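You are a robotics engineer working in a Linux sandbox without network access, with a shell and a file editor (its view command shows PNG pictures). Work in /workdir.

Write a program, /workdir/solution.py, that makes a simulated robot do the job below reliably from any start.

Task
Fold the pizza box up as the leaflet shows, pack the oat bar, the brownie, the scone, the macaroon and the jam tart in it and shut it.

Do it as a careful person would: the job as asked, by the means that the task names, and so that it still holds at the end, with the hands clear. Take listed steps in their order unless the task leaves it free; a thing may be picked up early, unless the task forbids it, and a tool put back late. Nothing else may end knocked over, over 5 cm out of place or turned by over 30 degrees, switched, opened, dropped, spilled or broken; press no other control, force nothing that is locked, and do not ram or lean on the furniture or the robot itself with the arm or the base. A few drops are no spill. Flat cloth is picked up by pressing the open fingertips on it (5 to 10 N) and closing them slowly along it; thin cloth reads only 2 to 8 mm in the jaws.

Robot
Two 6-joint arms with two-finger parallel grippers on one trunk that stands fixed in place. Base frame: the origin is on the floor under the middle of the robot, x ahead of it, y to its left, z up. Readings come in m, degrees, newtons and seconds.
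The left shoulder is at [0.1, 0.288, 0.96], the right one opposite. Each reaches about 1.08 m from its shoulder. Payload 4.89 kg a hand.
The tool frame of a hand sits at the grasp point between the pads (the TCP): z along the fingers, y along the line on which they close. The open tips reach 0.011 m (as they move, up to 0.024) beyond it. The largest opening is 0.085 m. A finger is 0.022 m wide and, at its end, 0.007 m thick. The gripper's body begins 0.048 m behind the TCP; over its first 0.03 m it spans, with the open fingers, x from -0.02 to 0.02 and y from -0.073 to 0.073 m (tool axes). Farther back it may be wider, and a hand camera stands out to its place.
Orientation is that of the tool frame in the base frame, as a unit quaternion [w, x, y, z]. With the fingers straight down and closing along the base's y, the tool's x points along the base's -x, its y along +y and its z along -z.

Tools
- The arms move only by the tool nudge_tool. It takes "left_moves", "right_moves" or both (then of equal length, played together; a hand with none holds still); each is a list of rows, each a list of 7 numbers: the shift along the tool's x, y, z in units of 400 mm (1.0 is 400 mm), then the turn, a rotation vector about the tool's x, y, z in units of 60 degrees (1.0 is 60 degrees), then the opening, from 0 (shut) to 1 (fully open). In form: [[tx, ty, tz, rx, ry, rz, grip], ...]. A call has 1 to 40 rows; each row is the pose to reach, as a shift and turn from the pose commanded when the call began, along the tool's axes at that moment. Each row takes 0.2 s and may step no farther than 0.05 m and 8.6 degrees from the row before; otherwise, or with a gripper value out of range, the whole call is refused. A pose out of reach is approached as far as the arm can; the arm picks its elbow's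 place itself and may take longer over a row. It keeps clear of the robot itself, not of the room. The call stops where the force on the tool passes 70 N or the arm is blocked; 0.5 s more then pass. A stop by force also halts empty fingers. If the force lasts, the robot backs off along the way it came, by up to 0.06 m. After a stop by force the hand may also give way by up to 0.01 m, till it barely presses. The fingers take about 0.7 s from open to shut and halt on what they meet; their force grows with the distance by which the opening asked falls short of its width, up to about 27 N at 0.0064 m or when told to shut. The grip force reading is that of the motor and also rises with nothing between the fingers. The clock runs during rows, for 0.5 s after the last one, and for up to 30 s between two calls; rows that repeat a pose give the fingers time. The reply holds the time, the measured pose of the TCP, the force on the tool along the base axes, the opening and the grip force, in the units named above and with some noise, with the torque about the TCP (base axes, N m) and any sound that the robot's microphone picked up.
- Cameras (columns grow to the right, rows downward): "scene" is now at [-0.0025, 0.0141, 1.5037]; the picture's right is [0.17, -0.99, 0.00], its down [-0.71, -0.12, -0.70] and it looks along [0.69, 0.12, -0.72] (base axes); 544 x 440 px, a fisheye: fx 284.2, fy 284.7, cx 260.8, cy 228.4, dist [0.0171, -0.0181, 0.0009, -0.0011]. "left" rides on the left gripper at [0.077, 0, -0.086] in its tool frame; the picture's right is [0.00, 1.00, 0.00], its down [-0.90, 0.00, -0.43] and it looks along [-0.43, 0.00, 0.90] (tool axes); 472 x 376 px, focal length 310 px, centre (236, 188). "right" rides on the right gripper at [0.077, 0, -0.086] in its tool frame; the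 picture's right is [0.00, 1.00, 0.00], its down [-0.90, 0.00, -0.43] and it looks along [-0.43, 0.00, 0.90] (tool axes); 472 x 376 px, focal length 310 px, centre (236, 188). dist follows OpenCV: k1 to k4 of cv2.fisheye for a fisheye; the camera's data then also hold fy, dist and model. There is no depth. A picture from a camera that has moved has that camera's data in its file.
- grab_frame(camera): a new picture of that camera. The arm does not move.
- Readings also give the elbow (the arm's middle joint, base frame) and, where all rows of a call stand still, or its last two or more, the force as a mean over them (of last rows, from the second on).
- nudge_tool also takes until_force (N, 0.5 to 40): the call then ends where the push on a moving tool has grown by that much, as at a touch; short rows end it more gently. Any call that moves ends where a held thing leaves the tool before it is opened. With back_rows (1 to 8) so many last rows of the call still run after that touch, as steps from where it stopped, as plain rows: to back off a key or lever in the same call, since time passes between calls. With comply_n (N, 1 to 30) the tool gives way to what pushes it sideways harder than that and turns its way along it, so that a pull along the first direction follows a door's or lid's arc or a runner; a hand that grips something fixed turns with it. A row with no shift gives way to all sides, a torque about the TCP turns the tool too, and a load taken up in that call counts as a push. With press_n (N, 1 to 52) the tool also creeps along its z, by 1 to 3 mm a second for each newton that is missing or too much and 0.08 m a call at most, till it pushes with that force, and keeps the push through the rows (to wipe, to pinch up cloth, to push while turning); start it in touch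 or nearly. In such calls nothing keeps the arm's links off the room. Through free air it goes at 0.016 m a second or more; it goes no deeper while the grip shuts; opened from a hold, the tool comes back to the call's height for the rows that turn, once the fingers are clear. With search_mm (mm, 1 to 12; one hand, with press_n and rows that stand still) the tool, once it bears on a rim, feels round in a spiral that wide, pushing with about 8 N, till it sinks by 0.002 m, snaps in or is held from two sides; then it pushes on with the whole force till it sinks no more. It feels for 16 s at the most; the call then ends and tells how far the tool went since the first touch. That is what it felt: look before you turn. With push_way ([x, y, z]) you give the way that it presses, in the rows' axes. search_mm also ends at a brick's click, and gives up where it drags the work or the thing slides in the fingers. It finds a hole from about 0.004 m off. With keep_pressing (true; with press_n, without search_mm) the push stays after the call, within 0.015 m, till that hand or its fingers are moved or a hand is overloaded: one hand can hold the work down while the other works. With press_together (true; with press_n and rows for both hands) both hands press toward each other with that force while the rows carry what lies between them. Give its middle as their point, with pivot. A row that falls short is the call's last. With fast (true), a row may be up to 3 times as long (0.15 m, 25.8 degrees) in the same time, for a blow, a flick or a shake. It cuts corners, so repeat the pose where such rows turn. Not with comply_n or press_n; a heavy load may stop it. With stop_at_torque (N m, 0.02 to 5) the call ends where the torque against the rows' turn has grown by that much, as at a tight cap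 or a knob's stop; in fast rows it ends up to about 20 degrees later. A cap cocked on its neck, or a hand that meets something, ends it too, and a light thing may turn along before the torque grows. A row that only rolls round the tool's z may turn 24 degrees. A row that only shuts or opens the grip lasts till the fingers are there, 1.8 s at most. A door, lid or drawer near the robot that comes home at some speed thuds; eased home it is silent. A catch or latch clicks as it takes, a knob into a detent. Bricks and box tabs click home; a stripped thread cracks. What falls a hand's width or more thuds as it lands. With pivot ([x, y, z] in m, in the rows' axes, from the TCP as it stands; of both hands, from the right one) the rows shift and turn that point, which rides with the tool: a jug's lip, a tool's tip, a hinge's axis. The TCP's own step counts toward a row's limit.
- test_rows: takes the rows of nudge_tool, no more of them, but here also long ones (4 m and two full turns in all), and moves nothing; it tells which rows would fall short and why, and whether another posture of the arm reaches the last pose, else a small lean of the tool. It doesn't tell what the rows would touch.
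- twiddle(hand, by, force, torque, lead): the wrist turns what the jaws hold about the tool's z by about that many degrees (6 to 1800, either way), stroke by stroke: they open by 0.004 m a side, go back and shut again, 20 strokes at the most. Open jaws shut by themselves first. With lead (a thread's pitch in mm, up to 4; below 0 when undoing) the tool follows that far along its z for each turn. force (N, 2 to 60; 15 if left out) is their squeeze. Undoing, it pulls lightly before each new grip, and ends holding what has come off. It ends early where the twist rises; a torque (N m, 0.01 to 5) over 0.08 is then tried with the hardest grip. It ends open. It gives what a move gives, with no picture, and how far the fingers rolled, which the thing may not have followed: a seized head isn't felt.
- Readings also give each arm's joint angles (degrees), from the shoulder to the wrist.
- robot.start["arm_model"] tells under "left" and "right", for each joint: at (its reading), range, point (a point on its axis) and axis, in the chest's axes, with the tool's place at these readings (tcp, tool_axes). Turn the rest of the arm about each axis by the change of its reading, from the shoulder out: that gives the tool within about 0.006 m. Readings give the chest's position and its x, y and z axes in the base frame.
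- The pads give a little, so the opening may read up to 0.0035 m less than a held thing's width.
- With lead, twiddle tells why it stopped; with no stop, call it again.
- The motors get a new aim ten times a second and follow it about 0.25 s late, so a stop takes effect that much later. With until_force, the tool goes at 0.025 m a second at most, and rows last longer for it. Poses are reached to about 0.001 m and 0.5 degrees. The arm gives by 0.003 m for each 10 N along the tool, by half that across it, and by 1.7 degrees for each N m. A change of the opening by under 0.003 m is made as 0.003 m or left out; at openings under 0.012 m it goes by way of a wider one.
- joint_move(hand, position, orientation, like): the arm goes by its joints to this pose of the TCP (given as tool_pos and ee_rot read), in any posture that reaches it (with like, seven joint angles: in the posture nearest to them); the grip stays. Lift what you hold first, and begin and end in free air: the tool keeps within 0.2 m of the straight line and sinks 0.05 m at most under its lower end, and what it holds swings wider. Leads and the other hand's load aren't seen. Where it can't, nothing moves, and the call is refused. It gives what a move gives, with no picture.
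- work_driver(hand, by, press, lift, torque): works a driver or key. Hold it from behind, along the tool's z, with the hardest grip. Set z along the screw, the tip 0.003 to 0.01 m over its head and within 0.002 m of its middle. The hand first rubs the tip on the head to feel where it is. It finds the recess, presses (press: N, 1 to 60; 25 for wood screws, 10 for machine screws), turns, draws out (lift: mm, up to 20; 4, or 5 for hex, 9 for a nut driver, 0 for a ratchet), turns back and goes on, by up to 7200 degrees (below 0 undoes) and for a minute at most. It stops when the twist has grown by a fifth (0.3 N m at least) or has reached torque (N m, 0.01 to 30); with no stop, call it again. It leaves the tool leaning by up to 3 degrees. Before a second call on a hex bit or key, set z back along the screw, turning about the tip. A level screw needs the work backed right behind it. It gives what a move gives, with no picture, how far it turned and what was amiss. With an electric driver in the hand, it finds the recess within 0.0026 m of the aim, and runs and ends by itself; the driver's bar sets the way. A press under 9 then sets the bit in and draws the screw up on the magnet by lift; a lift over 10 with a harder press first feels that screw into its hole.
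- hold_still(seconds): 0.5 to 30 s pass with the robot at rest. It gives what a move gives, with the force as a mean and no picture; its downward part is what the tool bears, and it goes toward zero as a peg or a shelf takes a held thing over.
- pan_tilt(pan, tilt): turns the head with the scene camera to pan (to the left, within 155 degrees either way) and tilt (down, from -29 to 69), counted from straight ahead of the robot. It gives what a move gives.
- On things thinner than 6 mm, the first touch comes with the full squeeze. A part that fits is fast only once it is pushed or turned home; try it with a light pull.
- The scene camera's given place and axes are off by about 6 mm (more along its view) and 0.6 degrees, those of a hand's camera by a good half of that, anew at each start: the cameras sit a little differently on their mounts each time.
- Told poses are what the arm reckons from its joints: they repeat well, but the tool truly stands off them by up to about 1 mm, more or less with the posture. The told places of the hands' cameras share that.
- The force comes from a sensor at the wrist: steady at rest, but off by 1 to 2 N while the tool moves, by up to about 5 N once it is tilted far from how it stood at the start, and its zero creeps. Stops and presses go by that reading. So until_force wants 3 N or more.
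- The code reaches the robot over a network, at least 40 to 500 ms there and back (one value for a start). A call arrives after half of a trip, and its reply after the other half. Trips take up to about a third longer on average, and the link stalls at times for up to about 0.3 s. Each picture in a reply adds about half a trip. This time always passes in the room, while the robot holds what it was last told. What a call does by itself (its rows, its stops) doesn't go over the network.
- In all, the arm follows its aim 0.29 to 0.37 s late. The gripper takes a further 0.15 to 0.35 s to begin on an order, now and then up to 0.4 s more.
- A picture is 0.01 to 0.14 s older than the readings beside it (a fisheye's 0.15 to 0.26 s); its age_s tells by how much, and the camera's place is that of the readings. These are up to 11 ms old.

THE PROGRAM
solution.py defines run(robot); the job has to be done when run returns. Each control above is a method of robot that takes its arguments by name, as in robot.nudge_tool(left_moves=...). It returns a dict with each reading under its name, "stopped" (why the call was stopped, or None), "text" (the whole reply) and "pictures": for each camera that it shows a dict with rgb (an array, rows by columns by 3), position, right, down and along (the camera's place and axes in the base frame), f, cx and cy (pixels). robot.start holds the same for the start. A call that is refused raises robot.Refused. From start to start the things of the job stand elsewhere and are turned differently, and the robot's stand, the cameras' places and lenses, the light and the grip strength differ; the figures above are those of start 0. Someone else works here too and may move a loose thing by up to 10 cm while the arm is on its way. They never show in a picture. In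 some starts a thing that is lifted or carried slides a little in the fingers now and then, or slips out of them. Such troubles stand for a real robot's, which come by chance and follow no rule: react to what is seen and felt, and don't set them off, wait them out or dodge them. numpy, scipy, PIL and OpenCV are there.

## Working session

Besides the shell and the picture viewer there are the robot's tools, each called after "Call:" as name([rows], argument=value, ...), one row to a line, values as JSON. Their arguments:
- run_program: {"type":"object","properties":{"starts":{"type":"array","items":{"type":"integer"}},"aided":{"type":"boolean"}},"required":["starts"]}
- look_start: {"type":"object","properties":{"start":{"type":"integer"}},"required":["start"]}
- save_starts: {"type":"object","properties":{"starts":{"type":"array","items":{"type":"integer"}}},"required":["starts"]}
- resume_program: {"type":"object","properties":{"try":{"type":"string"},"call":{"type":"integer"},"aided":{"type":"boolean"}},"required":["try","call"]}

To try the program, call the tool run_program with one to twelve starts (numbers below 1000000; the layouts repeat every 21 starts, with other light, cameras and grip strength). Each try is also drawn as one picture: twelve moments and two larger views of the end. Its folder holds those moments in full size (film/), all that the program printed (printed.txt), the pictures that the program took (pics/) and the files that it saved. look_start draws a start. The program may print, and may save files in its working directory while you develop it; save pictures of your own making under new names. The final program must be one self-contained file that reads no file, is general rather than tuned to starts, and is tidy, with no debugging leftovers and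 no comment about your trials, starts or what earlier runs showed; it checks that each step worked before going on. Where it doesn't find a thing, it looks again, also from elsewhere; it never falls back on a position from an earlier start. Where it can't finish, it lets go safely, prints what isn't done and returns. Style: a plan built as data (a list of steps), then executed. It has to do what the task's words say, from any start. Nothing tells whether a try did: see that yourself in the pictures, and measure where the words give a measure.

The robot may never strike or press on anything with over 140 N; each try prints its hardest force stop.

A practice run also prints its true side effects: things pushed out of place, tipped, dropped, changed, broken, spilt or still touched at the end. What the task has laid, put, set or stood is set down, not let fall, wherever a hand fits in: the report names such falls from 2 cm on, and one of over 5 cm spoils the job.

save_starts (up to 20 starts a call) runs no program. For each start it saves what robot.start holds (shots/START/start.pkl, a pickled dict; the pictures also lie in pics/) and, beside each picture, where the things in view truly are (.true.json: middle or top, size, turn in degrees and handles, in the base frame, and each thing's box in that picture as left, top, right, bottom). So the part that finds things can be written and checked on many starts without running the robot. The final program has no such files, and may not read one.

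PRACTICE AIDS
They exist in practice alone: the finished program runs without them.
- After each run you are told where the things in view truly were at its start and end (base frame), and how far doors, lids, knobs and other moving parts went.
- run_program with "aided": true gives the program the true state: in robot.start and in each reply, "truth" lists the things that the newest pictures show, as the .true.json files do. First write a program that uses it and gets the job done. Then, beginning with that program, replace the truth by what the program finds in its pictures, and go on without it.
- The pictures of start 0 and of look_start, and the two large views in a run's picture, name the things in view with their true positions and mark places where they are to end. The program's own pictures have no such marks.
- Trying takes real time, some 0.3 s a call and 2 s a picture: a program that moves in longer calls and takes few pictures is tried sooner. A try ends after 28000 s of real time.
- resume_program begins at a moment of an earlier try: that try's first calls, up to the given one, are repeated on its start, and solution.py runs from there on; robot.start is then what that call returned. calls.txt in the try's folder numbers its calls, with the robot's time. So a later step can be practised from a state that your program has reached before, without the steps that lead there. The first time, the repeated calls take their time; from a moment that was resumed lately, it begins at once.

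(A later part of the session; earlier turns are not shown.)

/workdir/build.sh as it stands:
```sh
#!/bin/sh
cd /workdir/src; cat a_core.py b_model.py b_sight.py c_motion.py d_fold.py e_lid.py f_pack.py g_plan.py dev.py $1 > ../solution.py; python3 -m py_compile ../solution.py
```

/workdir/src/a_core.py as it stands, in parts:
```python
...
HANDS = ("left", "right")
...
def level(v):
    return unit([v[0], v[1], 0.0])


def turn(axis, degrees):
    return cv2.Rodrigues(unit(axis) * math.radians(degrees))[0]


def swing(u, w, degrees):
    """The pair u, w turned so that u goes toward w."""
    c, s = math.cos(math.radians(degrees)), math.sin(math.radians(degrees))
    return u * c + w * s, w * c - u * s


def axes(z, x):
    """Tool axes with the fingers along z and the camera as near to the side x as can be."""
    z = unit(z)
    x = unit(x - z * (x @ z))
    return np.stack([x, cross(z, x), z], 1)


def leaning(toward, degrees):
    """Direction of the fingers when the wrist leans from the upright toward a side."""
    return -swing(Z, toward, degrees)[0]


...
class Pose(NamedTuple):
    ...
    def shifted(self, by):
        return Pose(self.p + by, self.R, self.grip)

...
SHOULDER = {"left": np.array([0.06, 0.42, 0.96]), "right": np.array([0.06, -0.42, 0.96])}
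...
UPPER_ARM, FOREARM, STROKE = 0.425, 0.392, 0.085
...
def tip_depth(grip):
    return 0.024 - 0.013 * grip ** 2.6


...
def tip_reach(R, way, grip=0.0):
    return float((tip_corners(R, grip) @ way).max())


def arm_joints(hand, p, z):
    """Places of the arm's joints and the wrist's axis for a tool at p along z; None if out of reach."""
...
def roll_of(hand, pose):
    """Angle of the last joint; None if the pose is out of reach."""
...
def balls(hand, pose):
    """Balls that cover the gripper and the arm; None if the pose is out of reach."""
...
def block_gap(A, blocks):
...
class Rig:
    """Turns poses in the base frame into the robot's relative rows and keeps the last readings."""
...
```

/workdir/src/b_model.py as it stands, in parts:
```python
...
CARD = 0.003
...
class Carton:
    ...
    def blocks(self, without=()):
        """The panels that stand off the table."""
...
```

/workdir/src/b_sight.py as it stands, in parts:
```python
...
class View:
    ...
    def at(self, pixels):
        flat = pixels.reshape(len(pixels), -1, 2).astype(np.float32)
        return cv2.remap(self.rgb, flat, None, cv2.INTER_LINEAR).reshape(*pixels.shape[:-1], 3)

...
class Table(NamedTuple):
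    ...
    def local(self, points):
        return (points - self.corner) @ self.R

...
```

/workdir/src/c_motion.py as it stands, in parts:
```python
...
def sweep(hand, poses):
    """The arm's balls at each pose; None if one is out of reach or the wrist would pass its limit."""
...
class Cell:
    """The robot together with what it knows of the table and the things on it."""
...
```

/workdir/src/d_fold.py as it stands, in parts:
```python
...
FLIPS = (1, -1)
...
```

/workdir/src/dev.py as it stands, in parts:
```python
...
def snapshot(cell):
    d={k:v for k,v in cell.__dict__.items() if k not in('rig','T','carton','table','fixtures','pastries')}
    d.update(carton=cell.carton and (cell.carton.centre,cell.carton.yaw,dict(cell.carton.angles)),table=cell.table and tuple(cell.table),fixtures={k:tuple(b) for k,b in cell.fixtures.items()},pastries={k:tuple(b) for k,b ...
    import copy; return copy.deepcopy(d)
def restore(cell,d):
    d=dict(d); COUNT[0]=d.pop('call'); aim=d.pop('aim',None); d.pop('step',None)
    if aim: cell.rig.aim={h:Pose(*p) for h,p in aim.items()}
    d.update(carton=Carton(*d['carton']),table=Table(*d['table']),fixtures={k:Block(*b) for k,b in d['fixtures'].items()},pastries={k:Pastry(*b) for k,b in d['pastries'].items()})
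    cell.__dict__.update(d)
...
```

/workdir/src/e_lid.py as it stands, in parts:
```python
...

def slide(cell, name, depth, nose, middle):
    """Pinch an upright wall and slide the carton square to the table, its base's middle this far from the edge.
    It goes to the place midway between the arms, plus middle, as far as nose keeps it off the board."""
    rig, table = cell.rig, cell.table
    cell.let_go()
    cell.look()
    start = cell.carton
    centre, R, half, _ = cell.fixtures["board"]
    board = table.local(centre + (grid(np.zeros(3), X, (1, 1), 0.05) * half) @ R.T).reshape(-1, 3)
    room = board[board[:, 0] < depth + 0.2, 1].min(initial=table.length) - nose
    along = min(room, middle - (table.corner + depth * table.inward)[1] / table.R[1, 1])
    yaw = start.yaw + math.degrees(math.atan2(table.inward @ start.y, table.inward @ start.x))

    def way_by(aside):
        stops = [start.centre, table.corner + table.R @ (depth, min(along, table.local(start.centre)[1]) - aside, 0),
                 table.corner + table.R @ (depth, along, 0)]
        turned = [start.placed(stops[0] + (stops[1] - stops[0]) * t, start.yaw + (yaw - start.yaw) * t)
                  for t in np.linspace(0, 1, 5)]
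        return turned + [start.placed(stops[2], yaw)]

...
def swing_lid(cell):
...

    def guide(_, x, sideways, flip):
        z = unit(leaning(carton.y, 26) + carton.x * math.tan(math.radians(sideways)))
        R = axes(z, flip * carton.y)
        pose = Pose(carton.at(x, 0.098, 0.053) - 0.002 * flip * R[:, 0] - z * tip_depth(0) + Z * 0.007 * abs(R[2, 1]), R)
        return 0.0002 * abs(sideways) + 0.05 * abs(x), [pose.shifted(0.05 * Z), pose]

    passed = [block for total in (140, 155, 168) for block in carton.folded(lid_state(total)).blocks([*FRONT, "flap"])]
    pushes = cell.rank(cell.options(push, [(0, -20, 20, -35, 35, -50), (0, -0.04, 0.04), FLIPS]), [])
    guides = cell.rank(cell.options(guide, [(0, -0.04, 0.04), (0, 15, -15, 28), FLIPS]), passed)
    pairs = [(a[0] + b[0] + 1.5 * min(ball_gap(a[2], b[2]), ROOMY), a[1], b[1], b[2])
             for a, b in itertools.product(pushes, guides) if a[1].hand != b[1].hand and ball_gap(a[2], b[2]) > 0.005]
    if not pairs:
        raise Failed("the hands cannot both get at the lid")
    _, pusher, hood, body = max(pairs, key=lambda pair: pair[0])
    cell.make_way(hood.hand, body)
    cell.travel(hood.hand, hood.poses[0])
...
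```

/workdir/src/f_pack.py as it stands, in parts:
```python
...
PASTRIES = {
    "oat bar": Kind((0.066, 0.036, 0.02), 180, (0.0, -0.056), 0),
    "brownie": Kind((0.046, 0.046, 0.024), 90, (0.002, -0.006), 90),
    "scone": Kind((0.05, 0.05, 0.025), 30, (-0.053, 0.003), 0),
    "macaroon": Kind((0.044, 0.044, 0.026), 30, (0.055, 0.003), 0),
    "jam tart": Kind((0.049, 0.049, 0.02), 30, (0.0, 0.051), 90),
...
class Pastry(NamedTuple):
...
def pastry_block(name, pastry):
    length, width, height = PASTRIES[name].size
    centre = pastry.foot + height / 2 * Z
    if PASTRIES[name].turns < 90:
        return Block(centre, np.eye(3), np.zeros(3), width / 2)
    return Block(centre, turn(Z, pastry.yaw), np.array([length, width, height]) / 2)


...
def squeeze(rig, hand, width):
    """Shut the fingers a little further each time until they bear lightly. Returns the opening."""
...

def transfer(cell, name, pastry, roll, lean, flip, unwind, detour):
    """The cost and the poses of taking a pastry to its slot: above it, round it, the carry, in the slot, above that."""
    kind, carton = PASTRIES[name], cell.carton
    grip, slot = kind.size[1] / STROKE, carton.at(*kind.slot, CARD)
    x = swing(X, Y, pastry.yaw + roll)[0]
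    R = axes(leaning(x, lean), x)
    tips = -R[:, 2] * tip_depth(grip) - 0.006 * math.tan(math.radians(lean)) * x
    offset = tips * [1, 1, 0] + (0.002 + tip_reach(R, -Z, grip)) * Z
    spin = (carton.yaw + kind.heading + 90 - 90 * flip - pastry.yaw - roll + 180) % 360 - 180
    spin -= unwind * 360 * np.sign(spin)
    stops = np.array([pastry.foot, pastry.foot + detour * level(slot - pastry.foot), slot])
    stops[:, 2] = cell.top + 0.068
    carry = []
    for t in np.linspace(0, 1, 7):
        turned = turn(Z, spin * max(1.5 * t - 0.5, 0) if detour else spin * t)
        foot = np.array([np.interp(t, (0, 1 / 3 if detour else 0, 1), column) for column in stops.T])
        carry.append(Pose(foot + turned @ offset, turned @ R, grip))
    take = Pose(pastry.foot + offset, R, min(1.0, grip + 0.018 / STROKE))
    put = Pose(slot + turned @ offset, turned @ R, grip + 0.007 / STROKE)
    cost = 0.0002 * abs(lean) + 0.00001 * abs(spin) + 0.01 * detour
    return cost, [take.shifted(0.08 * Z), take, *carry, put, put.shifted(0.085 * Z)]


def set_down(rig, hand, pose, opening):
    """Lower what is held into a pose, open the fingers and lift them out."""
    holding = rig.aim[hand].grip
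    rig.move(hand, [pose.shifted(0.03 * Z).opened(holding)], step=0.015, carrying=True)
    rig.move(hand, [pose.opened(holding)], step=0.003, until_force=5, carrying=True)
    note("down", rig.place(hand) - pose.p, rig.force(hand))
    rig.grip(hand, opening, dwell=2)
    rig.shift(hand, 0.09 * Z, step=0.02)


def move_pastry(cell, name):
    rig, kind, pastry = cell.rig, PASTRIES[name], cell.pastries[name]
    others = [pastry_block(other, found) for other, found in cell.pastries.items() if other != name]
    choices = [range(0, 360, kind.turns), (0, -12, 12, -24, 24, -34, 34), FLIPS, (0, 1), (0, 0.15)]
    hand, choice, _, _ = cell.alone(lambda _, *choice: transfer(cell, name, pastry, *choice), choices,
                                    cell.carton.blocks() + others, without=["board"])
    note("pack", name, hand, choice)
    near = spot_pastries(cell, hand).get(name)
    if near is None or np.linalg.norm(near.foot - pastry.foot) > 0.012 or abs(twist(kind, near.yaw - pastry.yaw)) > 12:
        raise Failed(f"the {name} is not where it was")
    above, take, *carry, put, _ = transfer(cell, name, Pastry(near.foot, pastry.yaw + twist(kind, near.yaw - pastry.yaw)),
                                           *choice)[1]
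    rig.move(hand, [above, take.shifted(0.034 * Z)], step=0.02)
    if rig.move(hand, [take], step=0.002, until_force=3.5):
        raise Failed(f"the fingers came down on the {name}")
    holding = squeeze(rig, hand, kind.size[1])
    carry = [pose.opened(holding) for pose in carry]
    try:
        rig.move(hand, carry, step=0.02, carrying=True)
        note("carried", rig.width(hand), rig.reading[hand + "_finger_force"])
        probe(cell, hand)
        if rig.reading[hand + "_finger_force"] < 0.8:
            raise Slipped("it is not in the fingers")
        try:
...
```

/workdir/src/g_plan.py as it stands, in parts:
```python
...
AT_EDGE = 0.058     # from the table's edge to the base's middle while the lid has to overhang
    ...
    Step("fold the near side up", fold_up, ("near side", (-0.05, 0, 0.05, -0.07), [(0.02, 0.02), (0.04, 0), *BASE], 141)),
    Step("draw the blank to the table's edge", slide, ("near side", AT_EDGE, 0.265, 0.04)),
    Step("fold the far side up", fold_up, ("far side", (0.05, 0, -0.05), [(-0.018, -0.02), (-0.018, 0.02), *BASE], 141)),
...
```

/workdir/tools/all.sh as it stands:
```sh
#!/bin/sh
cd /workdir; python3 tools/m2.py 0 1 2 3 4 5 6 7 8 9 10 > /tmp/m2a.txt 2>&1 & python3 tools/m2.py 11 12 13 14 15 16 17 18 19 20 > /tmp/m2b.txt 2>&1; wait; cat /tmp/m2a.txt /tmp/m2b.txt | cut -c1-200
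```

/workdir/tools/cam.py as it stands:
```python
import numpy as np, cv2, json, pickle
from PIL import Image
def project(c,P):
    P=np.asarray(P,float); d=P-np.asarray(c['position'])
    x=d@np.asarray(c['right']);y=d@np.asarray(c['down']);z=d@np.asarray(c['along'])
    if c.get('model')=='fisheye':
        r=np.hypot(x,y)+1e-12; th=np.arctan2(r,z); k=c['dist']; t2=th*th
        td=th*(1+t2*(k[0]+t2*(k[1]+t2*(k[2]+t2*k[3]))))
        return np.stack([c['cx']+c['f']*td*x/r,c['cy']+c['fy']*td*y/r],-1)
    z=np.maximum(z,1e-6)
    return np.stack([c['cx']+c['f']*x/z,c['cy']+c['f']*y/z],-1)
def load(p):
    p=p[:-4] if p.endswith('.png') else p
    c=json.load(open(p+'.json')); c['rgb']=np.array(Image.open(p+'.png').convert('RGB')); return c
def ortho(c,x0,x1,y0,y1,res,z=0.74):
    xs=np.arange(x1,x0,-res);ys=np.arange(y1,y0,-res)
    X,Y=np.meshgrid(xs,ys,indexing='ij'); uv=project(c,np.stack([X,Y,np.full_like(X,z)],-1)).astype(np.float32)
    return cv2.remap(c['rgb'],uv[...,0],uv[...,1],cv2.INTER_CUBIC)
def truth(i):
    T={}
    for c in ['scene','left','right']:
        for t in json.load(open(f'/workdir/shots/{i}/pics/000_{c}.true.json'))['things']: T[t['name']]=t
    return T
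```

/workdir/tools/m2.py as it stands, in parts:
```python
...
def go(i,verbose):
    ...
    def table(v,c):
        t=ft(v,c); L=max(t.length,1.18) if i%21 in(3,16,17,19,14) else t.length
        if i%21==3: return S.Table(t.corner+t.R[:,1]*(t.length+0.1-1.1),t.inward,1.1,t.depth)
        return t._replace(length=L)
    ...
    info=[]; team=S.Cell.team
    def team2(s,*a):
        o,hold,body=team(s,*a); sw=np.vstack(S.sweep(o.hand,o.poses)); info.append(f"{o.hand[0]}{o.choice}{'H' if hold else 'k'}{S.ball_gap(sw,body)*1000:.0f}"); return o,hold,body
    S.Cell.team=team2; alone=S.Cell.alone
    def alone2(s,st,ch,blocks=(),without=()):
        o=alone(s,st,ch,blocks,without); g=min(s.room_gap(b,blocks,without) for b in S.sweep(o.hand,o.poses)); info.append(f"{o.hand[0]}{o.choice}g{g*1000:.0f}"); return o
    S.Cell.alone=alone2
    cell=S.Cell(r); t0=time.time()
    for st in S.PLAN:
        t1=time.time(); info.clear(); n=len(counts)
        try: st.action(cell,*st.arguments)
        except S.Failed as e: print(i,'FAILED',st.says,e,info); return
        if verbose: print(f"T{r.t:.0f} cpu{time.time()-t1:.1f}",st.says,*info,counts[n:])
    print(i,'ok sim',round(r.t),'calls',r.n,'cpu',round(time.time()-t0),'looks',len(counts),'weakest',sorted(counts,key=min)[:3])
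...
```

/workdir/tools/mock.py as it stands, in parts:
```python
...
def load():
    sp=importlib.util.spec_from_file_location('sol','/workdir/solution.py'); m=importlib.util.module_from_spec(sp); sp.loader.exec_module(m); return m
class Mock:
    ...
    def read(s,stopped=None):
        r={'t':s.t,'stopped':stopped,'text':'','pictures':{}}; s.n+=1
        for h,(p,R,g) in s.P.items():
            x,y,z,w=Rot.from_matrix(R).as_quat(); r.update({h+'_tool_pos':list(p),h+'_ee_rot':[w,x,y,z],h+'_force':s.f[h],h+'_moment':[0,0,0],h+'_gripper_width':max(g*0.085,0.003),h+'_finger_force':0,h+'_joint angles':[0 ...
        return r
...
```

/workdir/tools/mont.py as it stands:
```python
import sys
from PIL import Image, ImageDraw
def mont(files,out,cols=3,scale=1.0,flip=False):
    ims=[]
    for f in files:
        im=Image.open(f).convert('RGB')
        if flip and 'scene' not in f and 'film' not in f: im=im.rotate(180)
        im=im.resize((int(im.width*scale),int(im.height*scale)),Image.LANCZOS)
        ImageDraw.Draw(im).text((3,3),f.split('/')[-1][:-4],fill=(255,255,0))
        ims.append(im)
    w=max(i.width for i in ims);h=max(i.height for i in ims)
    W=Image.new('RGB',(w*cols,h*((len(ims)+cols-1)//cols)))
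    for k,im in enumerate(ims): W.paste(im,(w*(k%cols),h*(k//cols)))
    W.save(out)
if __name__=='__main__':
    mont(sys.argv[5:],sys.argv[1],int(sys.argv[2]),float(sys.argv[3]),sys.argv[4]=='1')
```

```bash
cd /workdir && python3 - <<'E'
s=open('tools/m2.py').read()
s=s.replace("""    for st in S.PLAN:
        t1=time.time(); info.clear(); n=len(counts)
""","""    import os,pickle
    FROM=os.environ.get('FROM'); f=f'/tmp/m2_{i}.pkl'; snaps=pickle.load(open(f,'rb')) if FROM else {}
    for st in S.PLAN:
        if FROM:
            if not st.says.startswith(FROM): continue
            FROM=None; d,PP,P0=snaps[st.says]; S.restore(cell,d); r.P=PP; cell.rig.reading=r.read(); P.update({k:S.Pastry(*v) for k,v in P0.items()})
            if os.environ.get('DIAG'): exec(open(os.environ['DIAG']).read(),{**vars(S),'cell':cell,'S':S,'P':P,'st':st,'i':i}); return
        import copy; snaps[st.says]=(S.snapshot(cell),copy.deepcopy(r.P),{k:tuple(v) for k,v in P.items()}); pickle.dump(snaps,open(f,'wb'))
        t1=time.time(); info.clear(); n=len(counts)
""")
open('tools/m2.py','w').write(s)
E
time tools/all.sh
```

```text
0 ok sim 1072 calls 696 cpu 21 looks 37 weakest [(10, 57), (10, 65), (11, 63)]
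1 ok sim 1041 calls 692 cpu 22 looks 37 weakest [(7, 87), (8, 61), (12, 60)]
2 ok sim 1071 calls 689 cpu 20 looks 37 weakest [(9, 65), (11, 57), (11, 63)]
3 FAILED shut the lid the hands cannot both get at the lid []
4 ok sim 1065 calls 689 cpu 19 looks 37 weakest [(9, 65), (10, 56), (11, 63)]
5 ok sim 1077 calls 694 cpu 19 looks 37 weakest [(10, 57), (10, 64), (11, 64)]
6 ok sim 1069 calls 692 cpu 19 looks 37 weakest [(7, 88), (8, 63), (11, 63)]
7 ok sim 1047 calls 685 cpu 20 looks 37 weakest [(6, 64), (9, 58), (10, 60)]
8 FAILED pack the oat bar it is out of reach []
9 ok sim 1102 calls 687 cpu 19 looks 37 weakest [(7, 66), (9, 66), (10, 52)]
10 ok sim 1049 calls 692 cpu 20 looks 37 weakest [(8, 57), (8, 64), (10, 61)]
11 ok sim 1101 calls 705 cpu 21 looks 38 weakest [(8, 67), (9, 66), (10, 51)]
12 ok sim 1055 calls 678 cpu 22 looks 37 weakest [(8, 65), (10, 65), (12, 57)]
13 ok sim 1055 calls 685 cpu 20 looks 37 weakest [(9, 58), (9, 64), (11, 61)]
14 FAILED fold the near back ear in the hands cannot both get at it []
15 FAILED pack the oat bar it is out of reach []
16 FAILED pack the brownie it is out of reach []
17 ok sim 1076 calls 696 cpu 18 looks 37 weakest [(10, 64), (11, 63), (12, 57)]
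18 ok sim 1082 calls 696 cpu 18 looks 37 weakest [(10, 65), (11, 57), (11, 64)]
19 ok sim 1064 calls 694 cpu 19 looks 37 weakest [(10, 65), (11, 67), (14, 54)]
20 ok sim 1083 calls 698 cpu 16 looks 39 weakest [(4, 63), (7, 56), (9, 62)]
real	3m30.518s
user	6m16.372s
sys	0m0.385s
```

```bash
cd /workdir && cat > /tmp/d1.py <<'E'
name=st.arguments[0]; kind=PASTRIES[name]; pastry=P[name]
print(i,name,'foot',pastry.foot.round(3),'local',cell.table.local(pastry.foot).round(3),'yaw',pastry.yaw,'table',cell.table.length,cell.table.depth,'box',cell.carton.centre.round(3),cell.table.local(cell.carton.centre).round(3))
others=[pastry_block(o,f) for o,f in P.items() if o!=name]
for hand in HANDS:
  for roll in range(0,360,kind.turns):
    for lean in (0,-12,12,-24,24,-34,34):
      poses=transfer(cell,name,pastry,roll,lean,1,0,0)[1]
      out=[]
      for p in poses[:2]:
        b=balls(hand,p)
        if b is None: out.append('unreach'); continue
        g={k:block_gap(b,[v]) for k,v in cell.fixtures.items() if k!='board'}; g['oth']=block_gap(b,others); g['cart']=block_gap(b,cell.carton.blocks())
        k=min(g,key=g.get); out.append(f'{k} {g[k]*1000:.0f} roll{roll_of(hand,p):.0f}')
      if out!=['unreach']*2: print(' ',hand,roll,lean,out)
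E
FROM='pack the oat' DIAG=/tmp/d1.py python3 tools/m2.py 8 15;  FROM='pack the brow' DIAG=/tmp/d1.py python3 tools/m2.py 16
```

```text
8 oat bar foot [0.867 0.519 0.75 ] local [0.242 1.076 0.01 ] yaw 44.0 table 1.192 0.46883322147620027 box [0.739 0.119 0.74 ] [0.11  0.677 0.   ]
  left 0 0 ['left wall -37 roll152', 'left wall -37 roll152']
  left 0 -12 ['left wall -4 roll151', 'left wall -4 roll151']
  left 0 12 ['left wall -70 roll155', 'left wall -70 roll155']
  left 0 -24 ['left wall 25 roll151', 'left wall 25 roll151']
  left 0 24 ['unreach', 'left wall -104 roll157']
  left 0 -34 ['left wall 47 roll152', 'oth 23 roll152']
  left 180 0 ['left wall -37 roll-28', 'left wall -37 roll-28']
  left 180 -12 ['left wall -70 roll-25', 'left wall -70 roll-25']
  left 180 12 ['left wall -4 roll-29', 'left wall -4 roll-29']
  left 180 -24 ['unreach', 'left wall -104 roll-23']
  left 180 24 ['left wall 25 roll-29', 'left wall 25 roll-29']
  left 180 34 ['left wall 47 roll-28', 'oth 10 roll-28']
15 oat bar foot [0.929 0.438 0.75 ] local [0.299 1.136 0.01 ] yaw 0.0 table 1.284 0.4668583684595568 box [0.737 0.127 0.74 ] [0.11  0.824 0.   ]
  left 0 0 ['left wall -17 roll-170', 'left wall -17 roll-170']
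  left 0 -12 ['left wall -16 roll-170', 'left wall -16 roll-170']
  left 0 -24 ['left wall -15 roll-170', 'left wall -15 roll-170']
  left 0 -34 ['left wall -15 roll-170', 'left wall -15 roll-170']
  left 180 0 ['left wall -17 roll10', 'left wall -17 roll10']
  left 180 12 ['left wall -16 roll10', 'left wall -16 roll10']
  left 180 24 ['left wall -15 roll10', 'left wall -15 roll10']
  left 180 34 ['left wall -15 roll10', 'left wall -15 roll10']
16 brownie foot [ 1.007 -0.096  0.75 ] local [0.213 1.034 0.01 ] yaw 155.0 table 1.18 0.4702206222904597 box [ 0.672 -0.297  0.74 ] [0.11  0.657 0.   ]
  right 0 34 ['oth 80 roll36', 'oth 21 roll36']
  right 90 34 ['leaflet -4 roll-56', 'leaflet -4 roll-56']
  right 180 -34 ['oth 80 roll-144', 'oth 26 roll-144']
  right 270 -34 ['leaflet -4 roll124', 'leaflet -4 roll124']
```

```bash
cd /workdir && cat > /tmp/d2.py <<'E'
print(i,'table',cell.table.length,cell.table.depth,cell.table.corner,'box',cell.carton.centre.round(3),cell.table.local(cell.carton.centre).round(3),cell.carton.yaw)
rk=Cell.rank
def rank(s,options,blocks,without=()):
    options=list(options); out=rk(s,options,blocks,without)
    if options and (options[0].choice or len(options)!=0) and len(options[0].poses)>1:
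        print('rank',len(options),'->',len(out),[(o.hand[0],o.choice,round(sc*1000)) for sc,o,_ in out[:10] if o.choice], {h:sum(o.hand==h for _,o,_ in out) for h in HANDS})
        if len(out)<6 and options[0].choice:
            for o in options:
                b=sweep(o.hand,o.poses)
                if b is None: print('   ',o.hand,o.choice,'rolls',[roll_of(o.hand,p) and round(roll_of(o.hand,p)) for p in o.poses]); continue
                b=np.vstack(b); g={k:block_gap(b,[v]) for k,v in s.fixtures.items()}; g['cart']=block_gap(b,blocks); k=min(g,key=g.get); print('   ',o.hand,o.choice,k,round(g[k]*1000))
    return out
Cell.rank=rank
try: st.action(cell,*st.arguments)
except Failed as e: print(e)
E
FROM='shut' DIAG=/tmp/d2.py python3 tools/m2.py 3 | cut -c1-330;  FROM='fold the near back' DIAG=/tmp/d2.py python3 tools/m2.py 14 | cut -c1-330
```

```text
3 table 1.1 0.4783255492260375 [ 0.17973296 -0.64209842  0.74      ] box [ 0.676 -0.295  0.74 ] [0.11  0.595 0.   ] -44.56409652618928
rank 72 -> 0 [] {'left': 0, 'right': 0}
    left (0, 0, 1) rolls [None, None, None, None, None, None, None]
    left (0, 0, -1) rolls [None, None, None, None, None, None, None]
    left (0, -0.04, 1) rolls [None, None, None, None, None, None, None]
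    left (0, -0.04, -1) rolls [None, None, None, None, None, None, None]
    left (0, 0.04, 1) rolls [None, None, None, None, None, None, None]
    left (0, 0.04, -1) rolls [None, None, None, None, None, None, None]
    left (-20, 0, 1) rolls [None, None, None, None, None, None, None]
    left (-20, 0, -1) rolls [None, None, None, None, None, None, None]
    left (-20, -0.04, 1) rolls [None, None, None, -84, -80, -76, -75]
    left (-20, -0.04, -1) rolls [None, None, None, 96, 100, 104, 105]
    left (-20, 0.04, 1) rolls [None, None, None, None, None, None, None]
    left (-20, 0.04, -1) rolls [None, None, None, None, None, None, None]
    left (20, 0, 1) rolls [None, None, None, None, None, None, None]
    left (20, 0, -1) rolls [None, None, None, None, None, None, None]
    left (20, -0.04, 1) rolls [None, None, None, None, None, None, None]
    left (20, -0.04, -1) rolls [None, None, None, None, None, None, None]
    left (20, 0.04, 1) rolls [None, None, None, None, None, None, None]
    left (20, 0.04, -1) rolls [None, None, None, None, None, None, None]
    left (-35, 0, 1) rolls [None, None, None, -59, -60, -58, -57]
    left (-35, 0, -1) rolls [None, None, None, 121, 120, 122, 122]
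    left (-35, -0.04, 1) rolls [None, -62, -58, -60, -60, -58, -57]
    left (-35, -0.04, -1) rolls [None, 118, 122, 120, 120, 122, 122]
    left (-35, 0.04, 1) rolls [None, None, None, None, None, None, None]
    left (-35, 0.04, -1) rolls [None, None, None, None, None, None, None]
    left (35, 0, 1) rolls [None, None, None, None, None, None, None]
    left (35, 0, -1) rolls [None, None, None, None, None, None, None]
    left (35, -0.04, 1) rolls [None, None, None, None, None, None, None]
    left (35, -0.04, -1) rolls [None, None, None, None, None, None, None]
    left (35, 0.04, 1) rolls [None, None, None, None, None, None, None]
    left (35, 0.04, -1) rolls [None, None, None, None, None, None, None]
    left (-50, 0, 1) rolls [None, -36, -33, -38, -41, -41, -40]
    left (-50, 0, -1) rolls [None, 144, 147, 142, 139, 139, 139]
    left (-50, -0.04, 1) trunk -2
    left (-50, -0.04, -1) trunk -2
    left (-50, 0.04, 1) rolls [None, None, None, -38, -41, -41, -40]
    left (-50, 0.04, -1) rolls [None, None, None, 142, 139, 139, 139]
    right (0, 0, 1) right post -37
    right (0, 0, -1) right post -37
    right (0, -0.04, 1) right post -37
    right (0, -0.04, -1) right post -37
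    right (0, 0.04, 1) right post -40
    right (0, 0.04, -1) right post -40
    right (-20, 0, 1) rolls [None, -60, -47, -40, -38, -34, -33]
    right (-20, 0, -1) rolls [None, 120, 133, 140, 142, 146, 147]
    right (-20, -0.04, 1) rolls [None, None, None, -38, -36, -31, -30]
    right (-20, -0.04, -1) rolls [None, None, None, 142, 144, 149, 149]
    right (-20, 0.04, 1) right post -59
    right (-20, 0.04, -1) right post -59
    right (20, 0, 1) right post -37
    right (20, 0, -1) right post -37
    right (20, -0.04, 1) right post -36
    right (20, -0.04, -1) right post -36
    right (20, 0.04, 1) right post -39
    right (20, 0.04, -1) right post -39
    right (-35, 0, 1) rolls [None, -31, -23, -21, -20, -17, -15]
    right (-35, 0, -1) rolls [None, 149, 157, 159, 160, 163, 164]
    right (-35, -0.04, 1) rolls [None, None, -22, -18, -17, -14, -13]
    right (-35, -0.04, -1) rolls [None, None, 158, 162, 163, 166, 167]
    right (-35, 0.04, 1) right post -49
    right (-35, 0.04, -1) right post -49
    right (35, 0, 1) right post -17
    right (35, 0, -1) right post -17
    right (35, -0.04, 1) right post -16
    right (35, -0.04, -1) right post -16
    right (35, 0.04, 1) right post -17
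    right (35, 0.04, -1) right post -17
    right (-50, 0, 1) rolls [None, -12, -8, -5, -3, 0, 1]
    right (-50, 0, -1) rolls [None, 168, 172, 175, 177, 180, -179]
    right (-50, -0.04, 1) rolls [None, None, -6, -2, 0, 3, 4]
    right (-50, -0.04, -1) rolls [None, None, 174, 178, -180, -177, -176]
    right (-50, 0.04, 1) trunk -43
    right (-50, 0.04, -1) rolls [161, 167, 171, 173, 175, 177, 178]
rank 48 -> 34 [('r', (0, 0, 1), 16), ('r', (0, 0, -1), 15), ('r', (0.04, 0, 1), 14), ('r', (-0.04, 0, 1), 14), ('r', (0.04, 0, -1), 13), ('r', (-0.04, 0, -1), 13), ('r', (0, -15, 1), 12), ('l', (0, 15, 1), 12), ('r', (0, 15, 1), 12), ('r', (0.04, -15, 1), 10)] {'left': 10, 'right': 24}
the hands cannot both get at the lid
14 table 1.212 0.47597237419829797 [-0.02043606 -0.84922646  0.74      ] box [ 0.445 -0.465  0.74 ] [0.058 0.601 0.   ] -44.9617050992376
rank 4 -> 0 [] {'left': 0, 'right': 0}
    left (1,) rolls [None, None, None, None, None, 98, None]
    left (-1,) rolls [None, None, None, None, None, -82, None]
    right (1,) rolls [None, None, None, None, None, None, None]
    right (-1,) rolls [None, None, None, None, None, None, None]
the hands cannot both get at it
```

```bash
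cd /workdir && python3 tools/mont.py view/ang.png 2 1.3 0 shots/3/pics/000_scene.png shots/14/pics/000_scene.png shots/16/pics/000_scene.png shots/20/pics/000_scene.png; python3 -c "
import pickle
s=pickle.load(open('shots/3/start.pkl','rb'))
print([j['range'] for j in s['arm_model']['right']['joints']] if 'joints' in s['arm_model']['right'] else s['arm_model']['right'])"; ls runs/034_start20 runs/034_start20/film; head -12 runs/034_start20/printed.txt
```

```text
{'at': [-12.22, 5.09, 0.0, 104.23, 109.37, 89.97, -12.23], 'range': [[-170.0, 170.0], [-95.0, 112.0], [0.0, 0.0], [2.0, 164.0], [-66.0, 273.0], [-170.0, 170.0], [-175.0, 175.0]], 'point': [[0.06, -0.42, 0.0], [0.0892, -0.2851, 0.0], [0.0892, -0.2851, 0.0], [0.0984, -0.4211, 0.4233], [0.4599, -0.4995, 0.2936], [0.4868, -0.3753, 0.2936], [0.5846, -0.3965, 0.1937]], 'axis': [[0.0, 0.0, 1.0], [0.2117, 0.9773, 0.0], [0.0, 0.0, 0.0], [0.2117, 0.9773, 0.0], [-0.2117, -0.9773, 0.0], [-0.9773, 0.2117, -0.0009], [0.001, 0.0004, -1.0]], 'slides': [False, False, False, False, False, False, False], 'tcp': [0.5848, -0.3964, 0.0517], 'tool_axes': [[-1.0, -0.0002, -0.001], [-0.0002, 1.0, 0.0004], [0.001, 0.0004, -1.0]]}
runs/034_start20:
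calls.txt
film
film.png
log.pkl
pics
printed.txt
solution.py

runs/034_start20/film:
00_0s.png
01_51s.png
02_88s.png
03_137s.png
04_217s.png
05_303s.png
06_467s.png
07_628s.png
08_780s.png
09_967s.png
10_1105s.png
11_1219s.png
T0 find the blank
     err [0.2 0.4] 0.5 top 0.7402 table [ 0.056 -0.763] 1.192 0.476 {'left': [-1.6, -2.0, 4.9, -0.0, -0.0, 0.2], 'right': [-0.8, -1.2, -2.4, 0.1, 0.2, -0.4], 'scene': [0.3, 2.5, 1.9, -0.2, 0.1, -0.2]}
T69 fold the near side up
     look 8 left ok moved [0.6 1.2] err [0.8 1.5] 0.8 
    lifted near side left 15.6 -0.3
fold the near side up: the near side did not come up with the finger
     look 10 right ok moved [ 0.1 -0.7] err [ 0.5 -0.3] 0.4 
     look 11 left ok moved [1.1 1.6] err [1.6 1.3] 0.4 
    lifted near side left 15.7 0.6
fold the near side up: the near side did not come up with the finger
     look 13 right ok moved [-0.3 -0.8] err [ 0.6 -0.4] 0.6 
     look 14 left ok moved [1.2 1.8] err [1.4 1.4] 0.7 
```

View /workdir/view/ang.png

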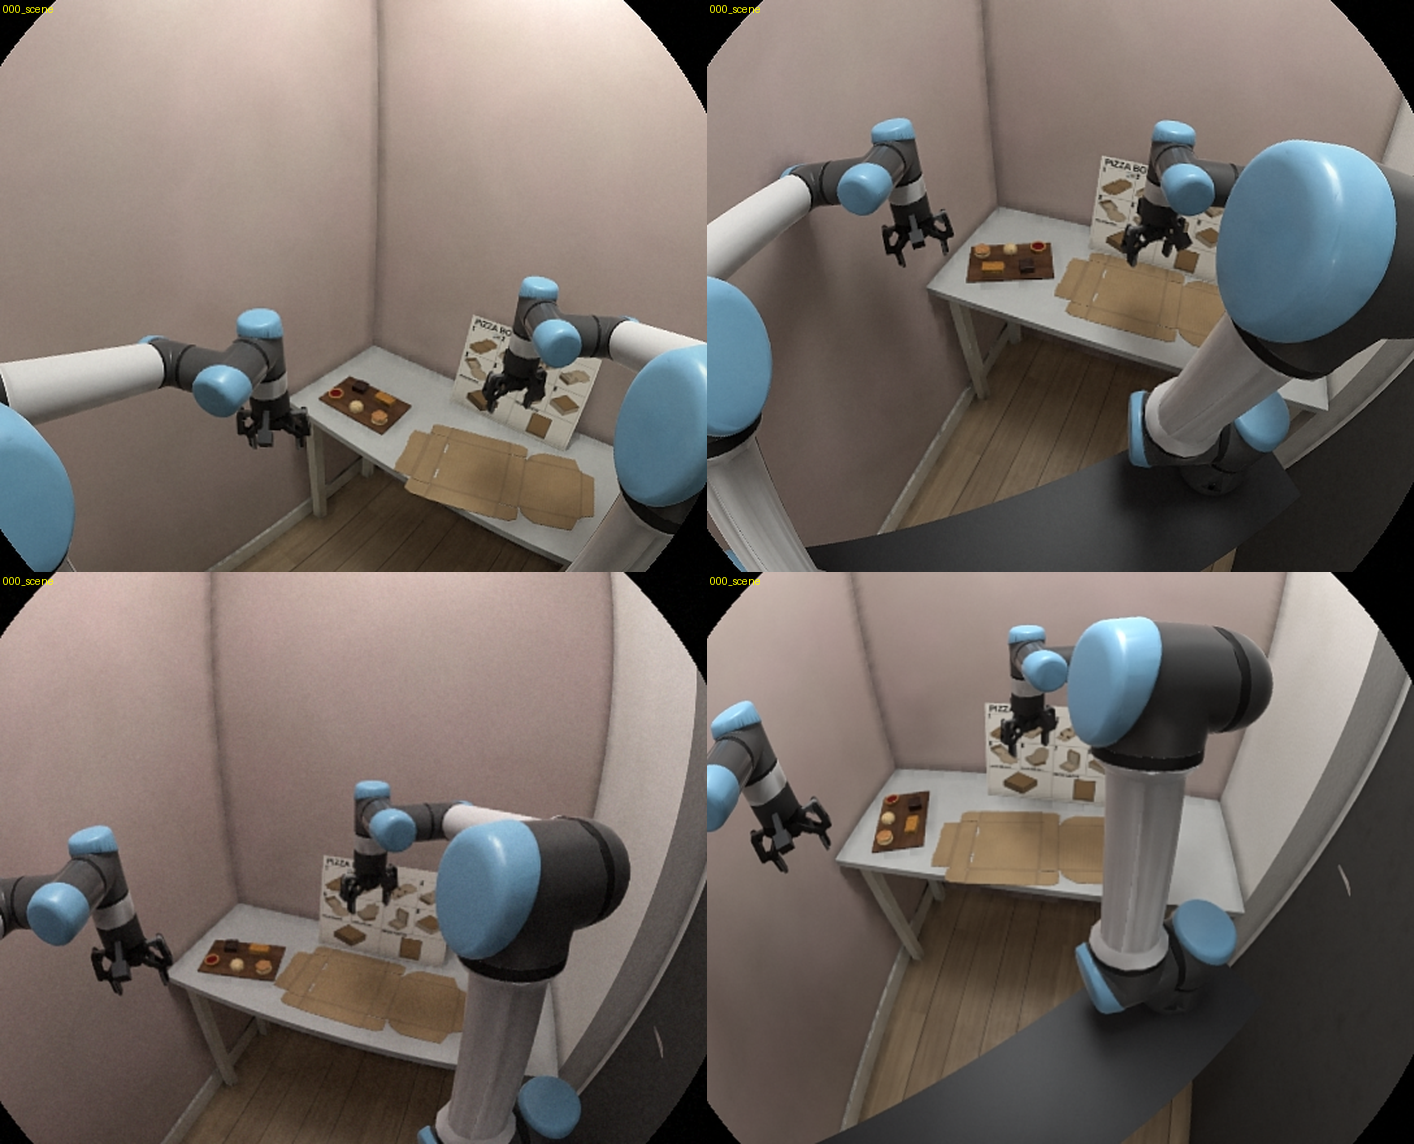

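```bash
cd /workdir && python3 - <<'E'
import re
s=open('src/f_pack.py').read()
a=s.index('def transfer('); b=s.index('def set_down(')
s=s[:a]+'''def transfer(cell, name, pastry, roll, lean, ease, flip, unwind, detour):
    """The cost and the poses of taking a pastry to its slot: above it, round it, the carry, in the slot, above that.
    On the way the wrist may ease its lean, so that the pastry is set down on one edge first."""
    kind, carton = PASTRIES[name], cell.carton
    lengthwise = roll % kind.turns
    length, width = kind.size[1::-1] if lengthwise else kind.size[:2]
    grip, slot = width / STROKE, carton.at(*kind.slot, CARD + length / 2 * math.sin(math.radians(ease)))
    x, y = swing(X, Y, pastry.yaw + roll)
    R = axes(leaning(x, lean), x)
    tips = -R[:, 2] * tip_depth(grip) - 0.006 * math.tan(math.radians(lean)) * x
    offset = tips * [1, 1, 0] + (0.002 + tip_reach(R, -Z, grip)) * Z
    spin = (carton.yaw + kind.heading + 90 - 90 * flip - pastry.yaw - roll + lengthwise + 180) % 360 - 180
    spin -= unwind * 360 * np.sign(spin)
    stops = np.array([pastry.foot, pastry.foot + detour * level(slot - pastry.foot), slot])
    stops[:, 2] = cell.top + 0.068 + slot[2] - carton.centre[2] - CARD
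    carry = []
    for t in np.linspace(0, 1, 7):
        share = max(1.5 * t - 0.5, 0) if detour else t
        turned = turn(Z, spin * share) @ turn(y, -math.copysign(ease * share, lean))
        foot = np.array([np.interp(t, (0, 1 / 3 if detour else 0, 1), column) for column in stops.T])
        carry.append(Pose(foot + turned @ offset, turned @ R, grip))
    take = Pose(pastry.foot + offset, R, min(1.0, grip + 0.018 / STROKE))
    put = Pose(slot + turned @ offset, turned @ R, grip + 0.007 / STROKE)
    cost = 0.0002 * abs(lean) + 0.0005 * ease + 0.00001 * abs(spin) + 0.01 * detour + 0.00002 * lengthwise
    return cost, [take.shifted(0.08 * Z), take, *carry, put, put.shifted(0.085 * Z)]


'''+s[b:]
s=s.replace("choices = [range(0, 360, kind.turns), (0, -12, 12, -24, 24, -34, 34), FLIPS, (0, 1), (0, 0.15)]",
 "choices = [range(0, 360, min(kind.turns, 90)), (0, -12, 12, -24, 24, -34, 34, -43, 43), (0, 12, 22), FLIPS, (0, 1), (0, 0.15)]")
s=s.replace("holding = squeeze(rig, hand, kind.size[1])","holding = squeeze(rig, hand, carry[0].grip * STROKE)")
open('src/f_pack.py','w').write(s)
s=open('src/e_lid.py').read()
s=s.replace("""    yaw = start.yaw + math""","""    while np.linalg.norm((table.corner + table.R @ (depth, along - 0.1, 0) - SHOULDER["right"])[:2]) < elbow_room:
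        depth += 0.005
    yaw = start.yaw + math""")
s=s.replace("def slide(cell, name, depth, nose, middle):","def slide(cell, name, depth, nose, middle, elbow_room=0.0):")
s=s.replace("(0, -20, 20, -35, 35, -50), (0, -0.04, 0.04), FLIPS]), [])","(0, -20, 20, -35, 35, -50, 50), (0, -0.04, 0.04), FLIPS]), [])")
open('src/e_lid.py','w').write(s)
s=open('src/g_plan.py').read()
s=s.replace('("near side", AT_EDGE, 0.265, 0.04)','("near side", AT_EDGE, 0.245, 0.04, 0.365)')
open('src/g_plan.py','w').write(s)
s=open('tools/m2.py').read()
s=s.replace("(t.length+0.1-1.1),t.inward,1.1,t.depth)","(t.length+0.1-1.18),t.inward,1.18,t.depth)")
open('tools/m2.py','w').write(s)
E
./build.sh; (python3 tools/m2.py 3 14v > /tmp/a.txt 2>&1 & FROM='pack the oat' python3 tools/m2.py 8v 16v 15v > /tmp/b.txt 2>&1; wait; cut -c1-150 /tmp/a.txt /tmp/b.txt)
```

```text
3 ok sim 1103 calls 711 cpu 22 looks 39 weakest [(4, 63), (10, 55), (10, 62)]
T48 cpu0.5 find the blank r(0, 0, 1)g48 []
T122 cpu1.0 fold the near side up l(-0.07, 5, 0, 1)H23 l(-0.05, 28, 0, 1)H44 [(51, 79), (40, 69), (26, 70)]
T146 cpu0.3 draw the blank to the table's edge r(0, 0, 1)g59 [(41, 70), (35, 60)]
T229 cpu1.0 fold the far side up r(0.05, 0, 0, -1)H29 r(0.05, 0, 15, -1)k40 [(29, 49), (27, 48), (23, 53)]
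T254 cpu0.1 fold the far front ear in r(1,)k26 []
T308 cpu0.4 fold the near front ear in l(-1,)H34 [(19, 67)]
14 FAILED fold the near back ear in the hands cannot both get at it []
T37 cpu1.1 pack the oat bar l(90, -24, 0, -1, 0, 0)g19 [(48, 99)]
T67 cpu1.4 pack the brownie l(0, 0, 0, 1, 1, 0)g18 [(61, 105)]
T103 cpu2.3 pack the scone l(60, -12, 0, 1, 0, 0)g10 [(48, 99)]
T136 cpu2.4 pack the macaroon l(300, 0, 0, -1, 0, 0)g13 [(54, 87)]
T163 cpu3.2 pack the jam tart l(30, 0, 0, -1, 0, 0)g16 [(48, 99)]
T207 cpu0.6 shut the lid [(51, 115), (87, 125)]
T214 cpu0.0 take the hands away []
8 ok sim 214 calls 150 cpu 11 looks 7 weakest [(48, 99), (48, 99), (48, 99)]
T35 cpu0.8 pack the oat bar r(90, -12, 0, -1, 0, 0)g17 [(55, 59)]
T66 cpu0.6 pack the brownie r(180, -34, 12, -1, 0, 0)g17 [(55, 59)]
T94 cpu3.1 pack the scone r(150, 0, 0, 1, 0, 0)g10 [(48, 63)]
T126 cpu2.1 pack the macaroon r(90, 12, 0, -1, 0, 0)g11 [(45, 133)]
T155 cpu1.3 pack the jam tart r(0, -24, 12, 1, 0, 0)g19 [(45, 133)]
T208 cpu0.8 shut the lid [(54, 117), (105, 75)]
T215 cpu0.0 take the hands away []
16 ok sim 215 calls 150 cpu 9 looks 7 weakest [(45, 133), (45, 133), (48, 63)]
T35 cpu1.0 pack the oat bar l(90, -12, 0, -1, 0, 0)g17 [(53, 94)]
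T65 cpu1.1 pack the brownie l(0, 12, 0, 1, 1, 0)g20 [(61, 99)]
T98 cpu1.6 pack the scone l(240, 12, 0, -1, 0, 0)g10 [(54, 85)]
T129 cpu2.1 pack the macaroon l(0, 0, 0, -1, 0, 0)g13 [(54, 85)]
T155 cpu3.3 pack the jam tart l(90, 0, 0, -1, 0, 0)g16 [(53, 94)]
T201 cpu0.6 shut the lid [(50, 120), (88, 117)]
T208 cpu0.0 take the hands away []
15 ok sim 208 calls 150 cpu 10 looks 7 weakest [(50, 120), (53, 94), (53, 94)]
```

```bash
cd /workdir && FROM='fold the near back' DIAG=/tmp/d2.py python3 tools/m2.py 14 | cut -c1-330; cat > src/exp.py <<'E'
def run(robot):
    rig=Rig(robot); hand='right'; o=rig.aim[hand]
    for bearing in (-15,-45):
      for z in (0.79,0.835):
        out=[]
        for d in (0.2,0.22,0.24,0.26,0.28,0.3):
            p=SHOULDER[hand]+d*swing(X,Y,bearing)[0]; p[2]=z
            mid=Pose(SHOULDER[hand]*[1,1,0]+0.4*swing(X,Y,bearing)[0]+0.95*Z,o.R)
            rows=[[*(o.R.T@(q-o.p)/0.4).tolist(),0,0,0,0.0] for q in (mid.p,p)]
            r=robot.test_rows(right_moves=rows)
            print(bearing,z,d,arm_joints(hand,p,-Z) is not None,r['text'][:170].replace('\n',' | '))
E
./build.sh exp.py
```

```text
14 table 1.212 0.47597237419829797 [-0.02043606 -0.84922646  0.74      ] box [ 0.477 -0.469  0.74 ] [0.083 0.621 0.   ] -44.9617050992376
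rank 4 -> 0 [] {'left': 0, 'right': 0}
    left (1,) rolls [None, None, None, None, None, None, None]
    left (-1,) rolls [None, None, None, None, None, None, None]
    right (1,) rolls [None, None, None, -164, 166, 132, -174]
    right (-1,) rolls [None, None, None, 16, -14, -48, 6]
the hands cannot both get at it
```

Call:
run_program(starts=[14], aided=true)

```text
start 14: the program ran to its end; ended at 2 s after 24 calls; force stops 0; side effects: none; picture: runs/041_start14/film.png
truly, at the start (base frame, m): pizza box middle [0.574, -0.533, 0.741], turned 137.0 degrees; oat bar middle [0.806, -0.198, 0.76], turned 67.0 degrees; pizza box inside top [0.573, -0.534, 0.743], turned 137.0 degrees; brownie middle [0.774, -0.293, 0.762], turned -13.0 degrees; scone middle [0.897, -0.19, 0.763], turned 1.0 degrees; macaroon middle [0.871, -0.274, 0.763], turned -109.0 degrees; jam tart middle [0.841, -0.356, 0.76], turned -109.0 degrees; pizza box right side middle [0.489, -0.453, 0.741], turned to 0.0 degrees (shut 90.0, open 0.0); pizza box right back ear middle [0.407, -0.542, 0.741], turned to 0.0 degrees (shut 90.0, open 0.0); pizza box back wall middle [0.491, -0.622, 0.741], turned to -0.0 degrees (shut 90.0, open 0.0); pizza box right front ear middle [0.573, -0.364, 0.741], turned to -0.0 degrees (shut 90.0, open 0.0); pizza box front wall middle [0.658, -0.444, 0.741], turned to -0.0 degrees (shut 90.0, open 0.0); pizza box right lid wing middle [0.331, -0.636, 0.741], turned to 0.0 degrees (shut 90.0, open 0.0); pizza box wall top middle [0.677, -0.424, 0.741], turned to -0.0 degrees (shut 90.0, open 0.0); leaflet middle [0.69, -0.7, 0.888], turned -135.0 degrees; pizza box left side middle [0.66, -0.613, 0.741], turned to 0.0 degrees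 (shut 90.0, open 0.0)
truly, at the end (base frame, m): pizza box middle [0.574, -0.533, 0.741], turned 137.0 degrees; oat bar middle [0.806, -0.198, 0.76], turned 67.0 degrees; pizza box inside top [0.573, -0.534, 0.743], turned 137.0 degrees; brownie middle [0.774, -0.293, 0.762], turned -13.0 degrees; scone middle [0.897, -0.19, 0.763], turned 1.0 degrees; macaroon middle [0.871, -0.274, 0.763], turned -109.0 degrees; jam tart middle [0.841, -0.356, 0.76], turned -109.0 degrees; pizza box right side middle [0.489, -0.453, 0.741], turned to 0.0 degrees (shut 90.0, open 0.0); pizza box right back ear middle [0.407, -0.542, 0.741], turned to 0.0 degrees (shut 90.0, open 0.0); pizza box back wall middle [0.491, -0.622, 0.741], turned to -0.0 degrees (shut 90.0, open 0.0); pizza box right front ear middle [0.573, -0.364, 0.741], turned to -0.0 degrees (shut 90.0, open 0.0); pizza box front wall middle [0.658, -0.444, 0.741], turned to -0.0 degrees (shut 90.0, open 0.0); pizza box right lid wing middle [0.331, -0.636, 0.741], turned to 0.0 degrees (shut 90.0, open 0.0); pizza box wall top middle [0.677, -0.424, 0.741], turned to -0.0 degrees (shut 90.0, open 0.0); leaflet middle [0.69, -0.7, 0.888], turned -135.0 degrees; pizza box left side middle [0.66, -0.613, 0.741], turned to 0.0 degrees (shut 90.0, open 0.0)
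truly, parts that move: pizza box right side turns from 90 (shut) to 0 (open) degrees: 0 at the start, 0 to 0 on the way, 0 at the end; pizza box right back ear turns from 90 (shut) to 0 (open) degrees: 0 at the start, 0 to 0 on the way, 0 at the end; pizza box back wall turns from 90 (shut) to 0 (open) degrees: -0 at the start, -0 to -0 on the way, -0 at the end; pizza box right front ear turns from 90 (shut) to 0 (open) degrees: -0 at the start, -0 to -0 on the way, -0 at the end; pizza box front wall turns from 90 (shut) to 0 (open) degrees: -0 at the start, -0 to -0 on the way, -0 at the end; pizza box right lid wing turns from 90 (shut) to 0 (open) degrees: 0 at the start, 0 to 0 on the way, 0 at the end; pizza box wall top turns from 90 (shut) to 0 (open) degrees: -0 at the start, -0 to -0 on the way, -0 at the end; pizza box left side turns from 90 (shut) to 0 (open) degrees: 0 at the start, 0 to 0 on the way, 0 at the end
e robot's body; short by 0.045 m and 0.0 degrees; another posture of the arm reaches the last pose)
-15 0.79 0.24 False right hand would fall short: row 2 (row 2: the arm would meet the robot's body; short by 0.028 m and 0.0 degrees; no clear posture reaches the last pose from here; it doe
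-15 0.79 0.26 False right hand would fall short: row 2 (row 2: the arm would meet the robot's body; short by 0.008 m and 0.0 degrees; no clear posture reaches the last pose from here; it doe
-15 0.79 0.28 False every row is in reach
-15 0.79 0.3 False every row is in reach
-15 0.835 0.2 False right hand would fall short: row 2 (row 2: the arm would meet the robot's body; short by 0.029 m and 0.0 degrees; no clear posture reaches the last pose from here; it doe
-15 0.835 0.22 False right hand would fall short: row 2 (row 2: the arm would meet the robot's body; short by 0.015 m and 0.0 degrees; no clear posture reaches the last pose from here; it doe
-15 0.835 0.24 False every row is in reach
-15 0.835 0.26 False every row is in reach
-15 0.835 0.28 True every row is in reach
-15 0.835 0.3 True every row is in reach
-45 0.79 0.2 False right hand would fall short: row 2 (row 2: the arm would meet the robot's body; short by 0.06 m and 0.0 degrees; another posture of the arm reaches the last pose)
-45 0.79 0.22 False right hand would fall short: row 2 (row 2: the arm would meet the robot's body; short by 0.045 m and 0.0 degrees; another posture of the arm reaches the last pose)
-45 0.79 0.24 False right hand would fall short: row 2 (row 2: the arm would meet the robot's body; short by 0.028 m and 0.0 degrees; no clear posture reaches the last pose from here; it doe
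-45 0.79 0.26 False right hand would fall short: row 2 (row 2: the arm would meet the robot's body; short by 0.008 m and 0.0 degrees; no clear posture reaches the last pose from here; it doe
-45 0.79 0.28 False every row is in reach
-45 0.79 0.3 False every row is in reach
-45 0.835 0.2 False right hand would fall short: row 2 (row 2: the arm would meet the robot's body; short by 0.029 m and 0.0 degrees; no clear posture reaches the last pose from here; it doe
-45 0.835 0.22 False right hand would fall short: row 2 (row 2: the arm would meet the robot's body; short by 0.015 m and 0.0 degrees; no clear posture reaches the last pose from here; it doe
-45 0.835 0.24 False every row is in reach
-45 0.835 0.26 False every row is in reach
-45 0.835 0.28 True every row is in reach
-45 0.835 0.3 True every row is in reach
```

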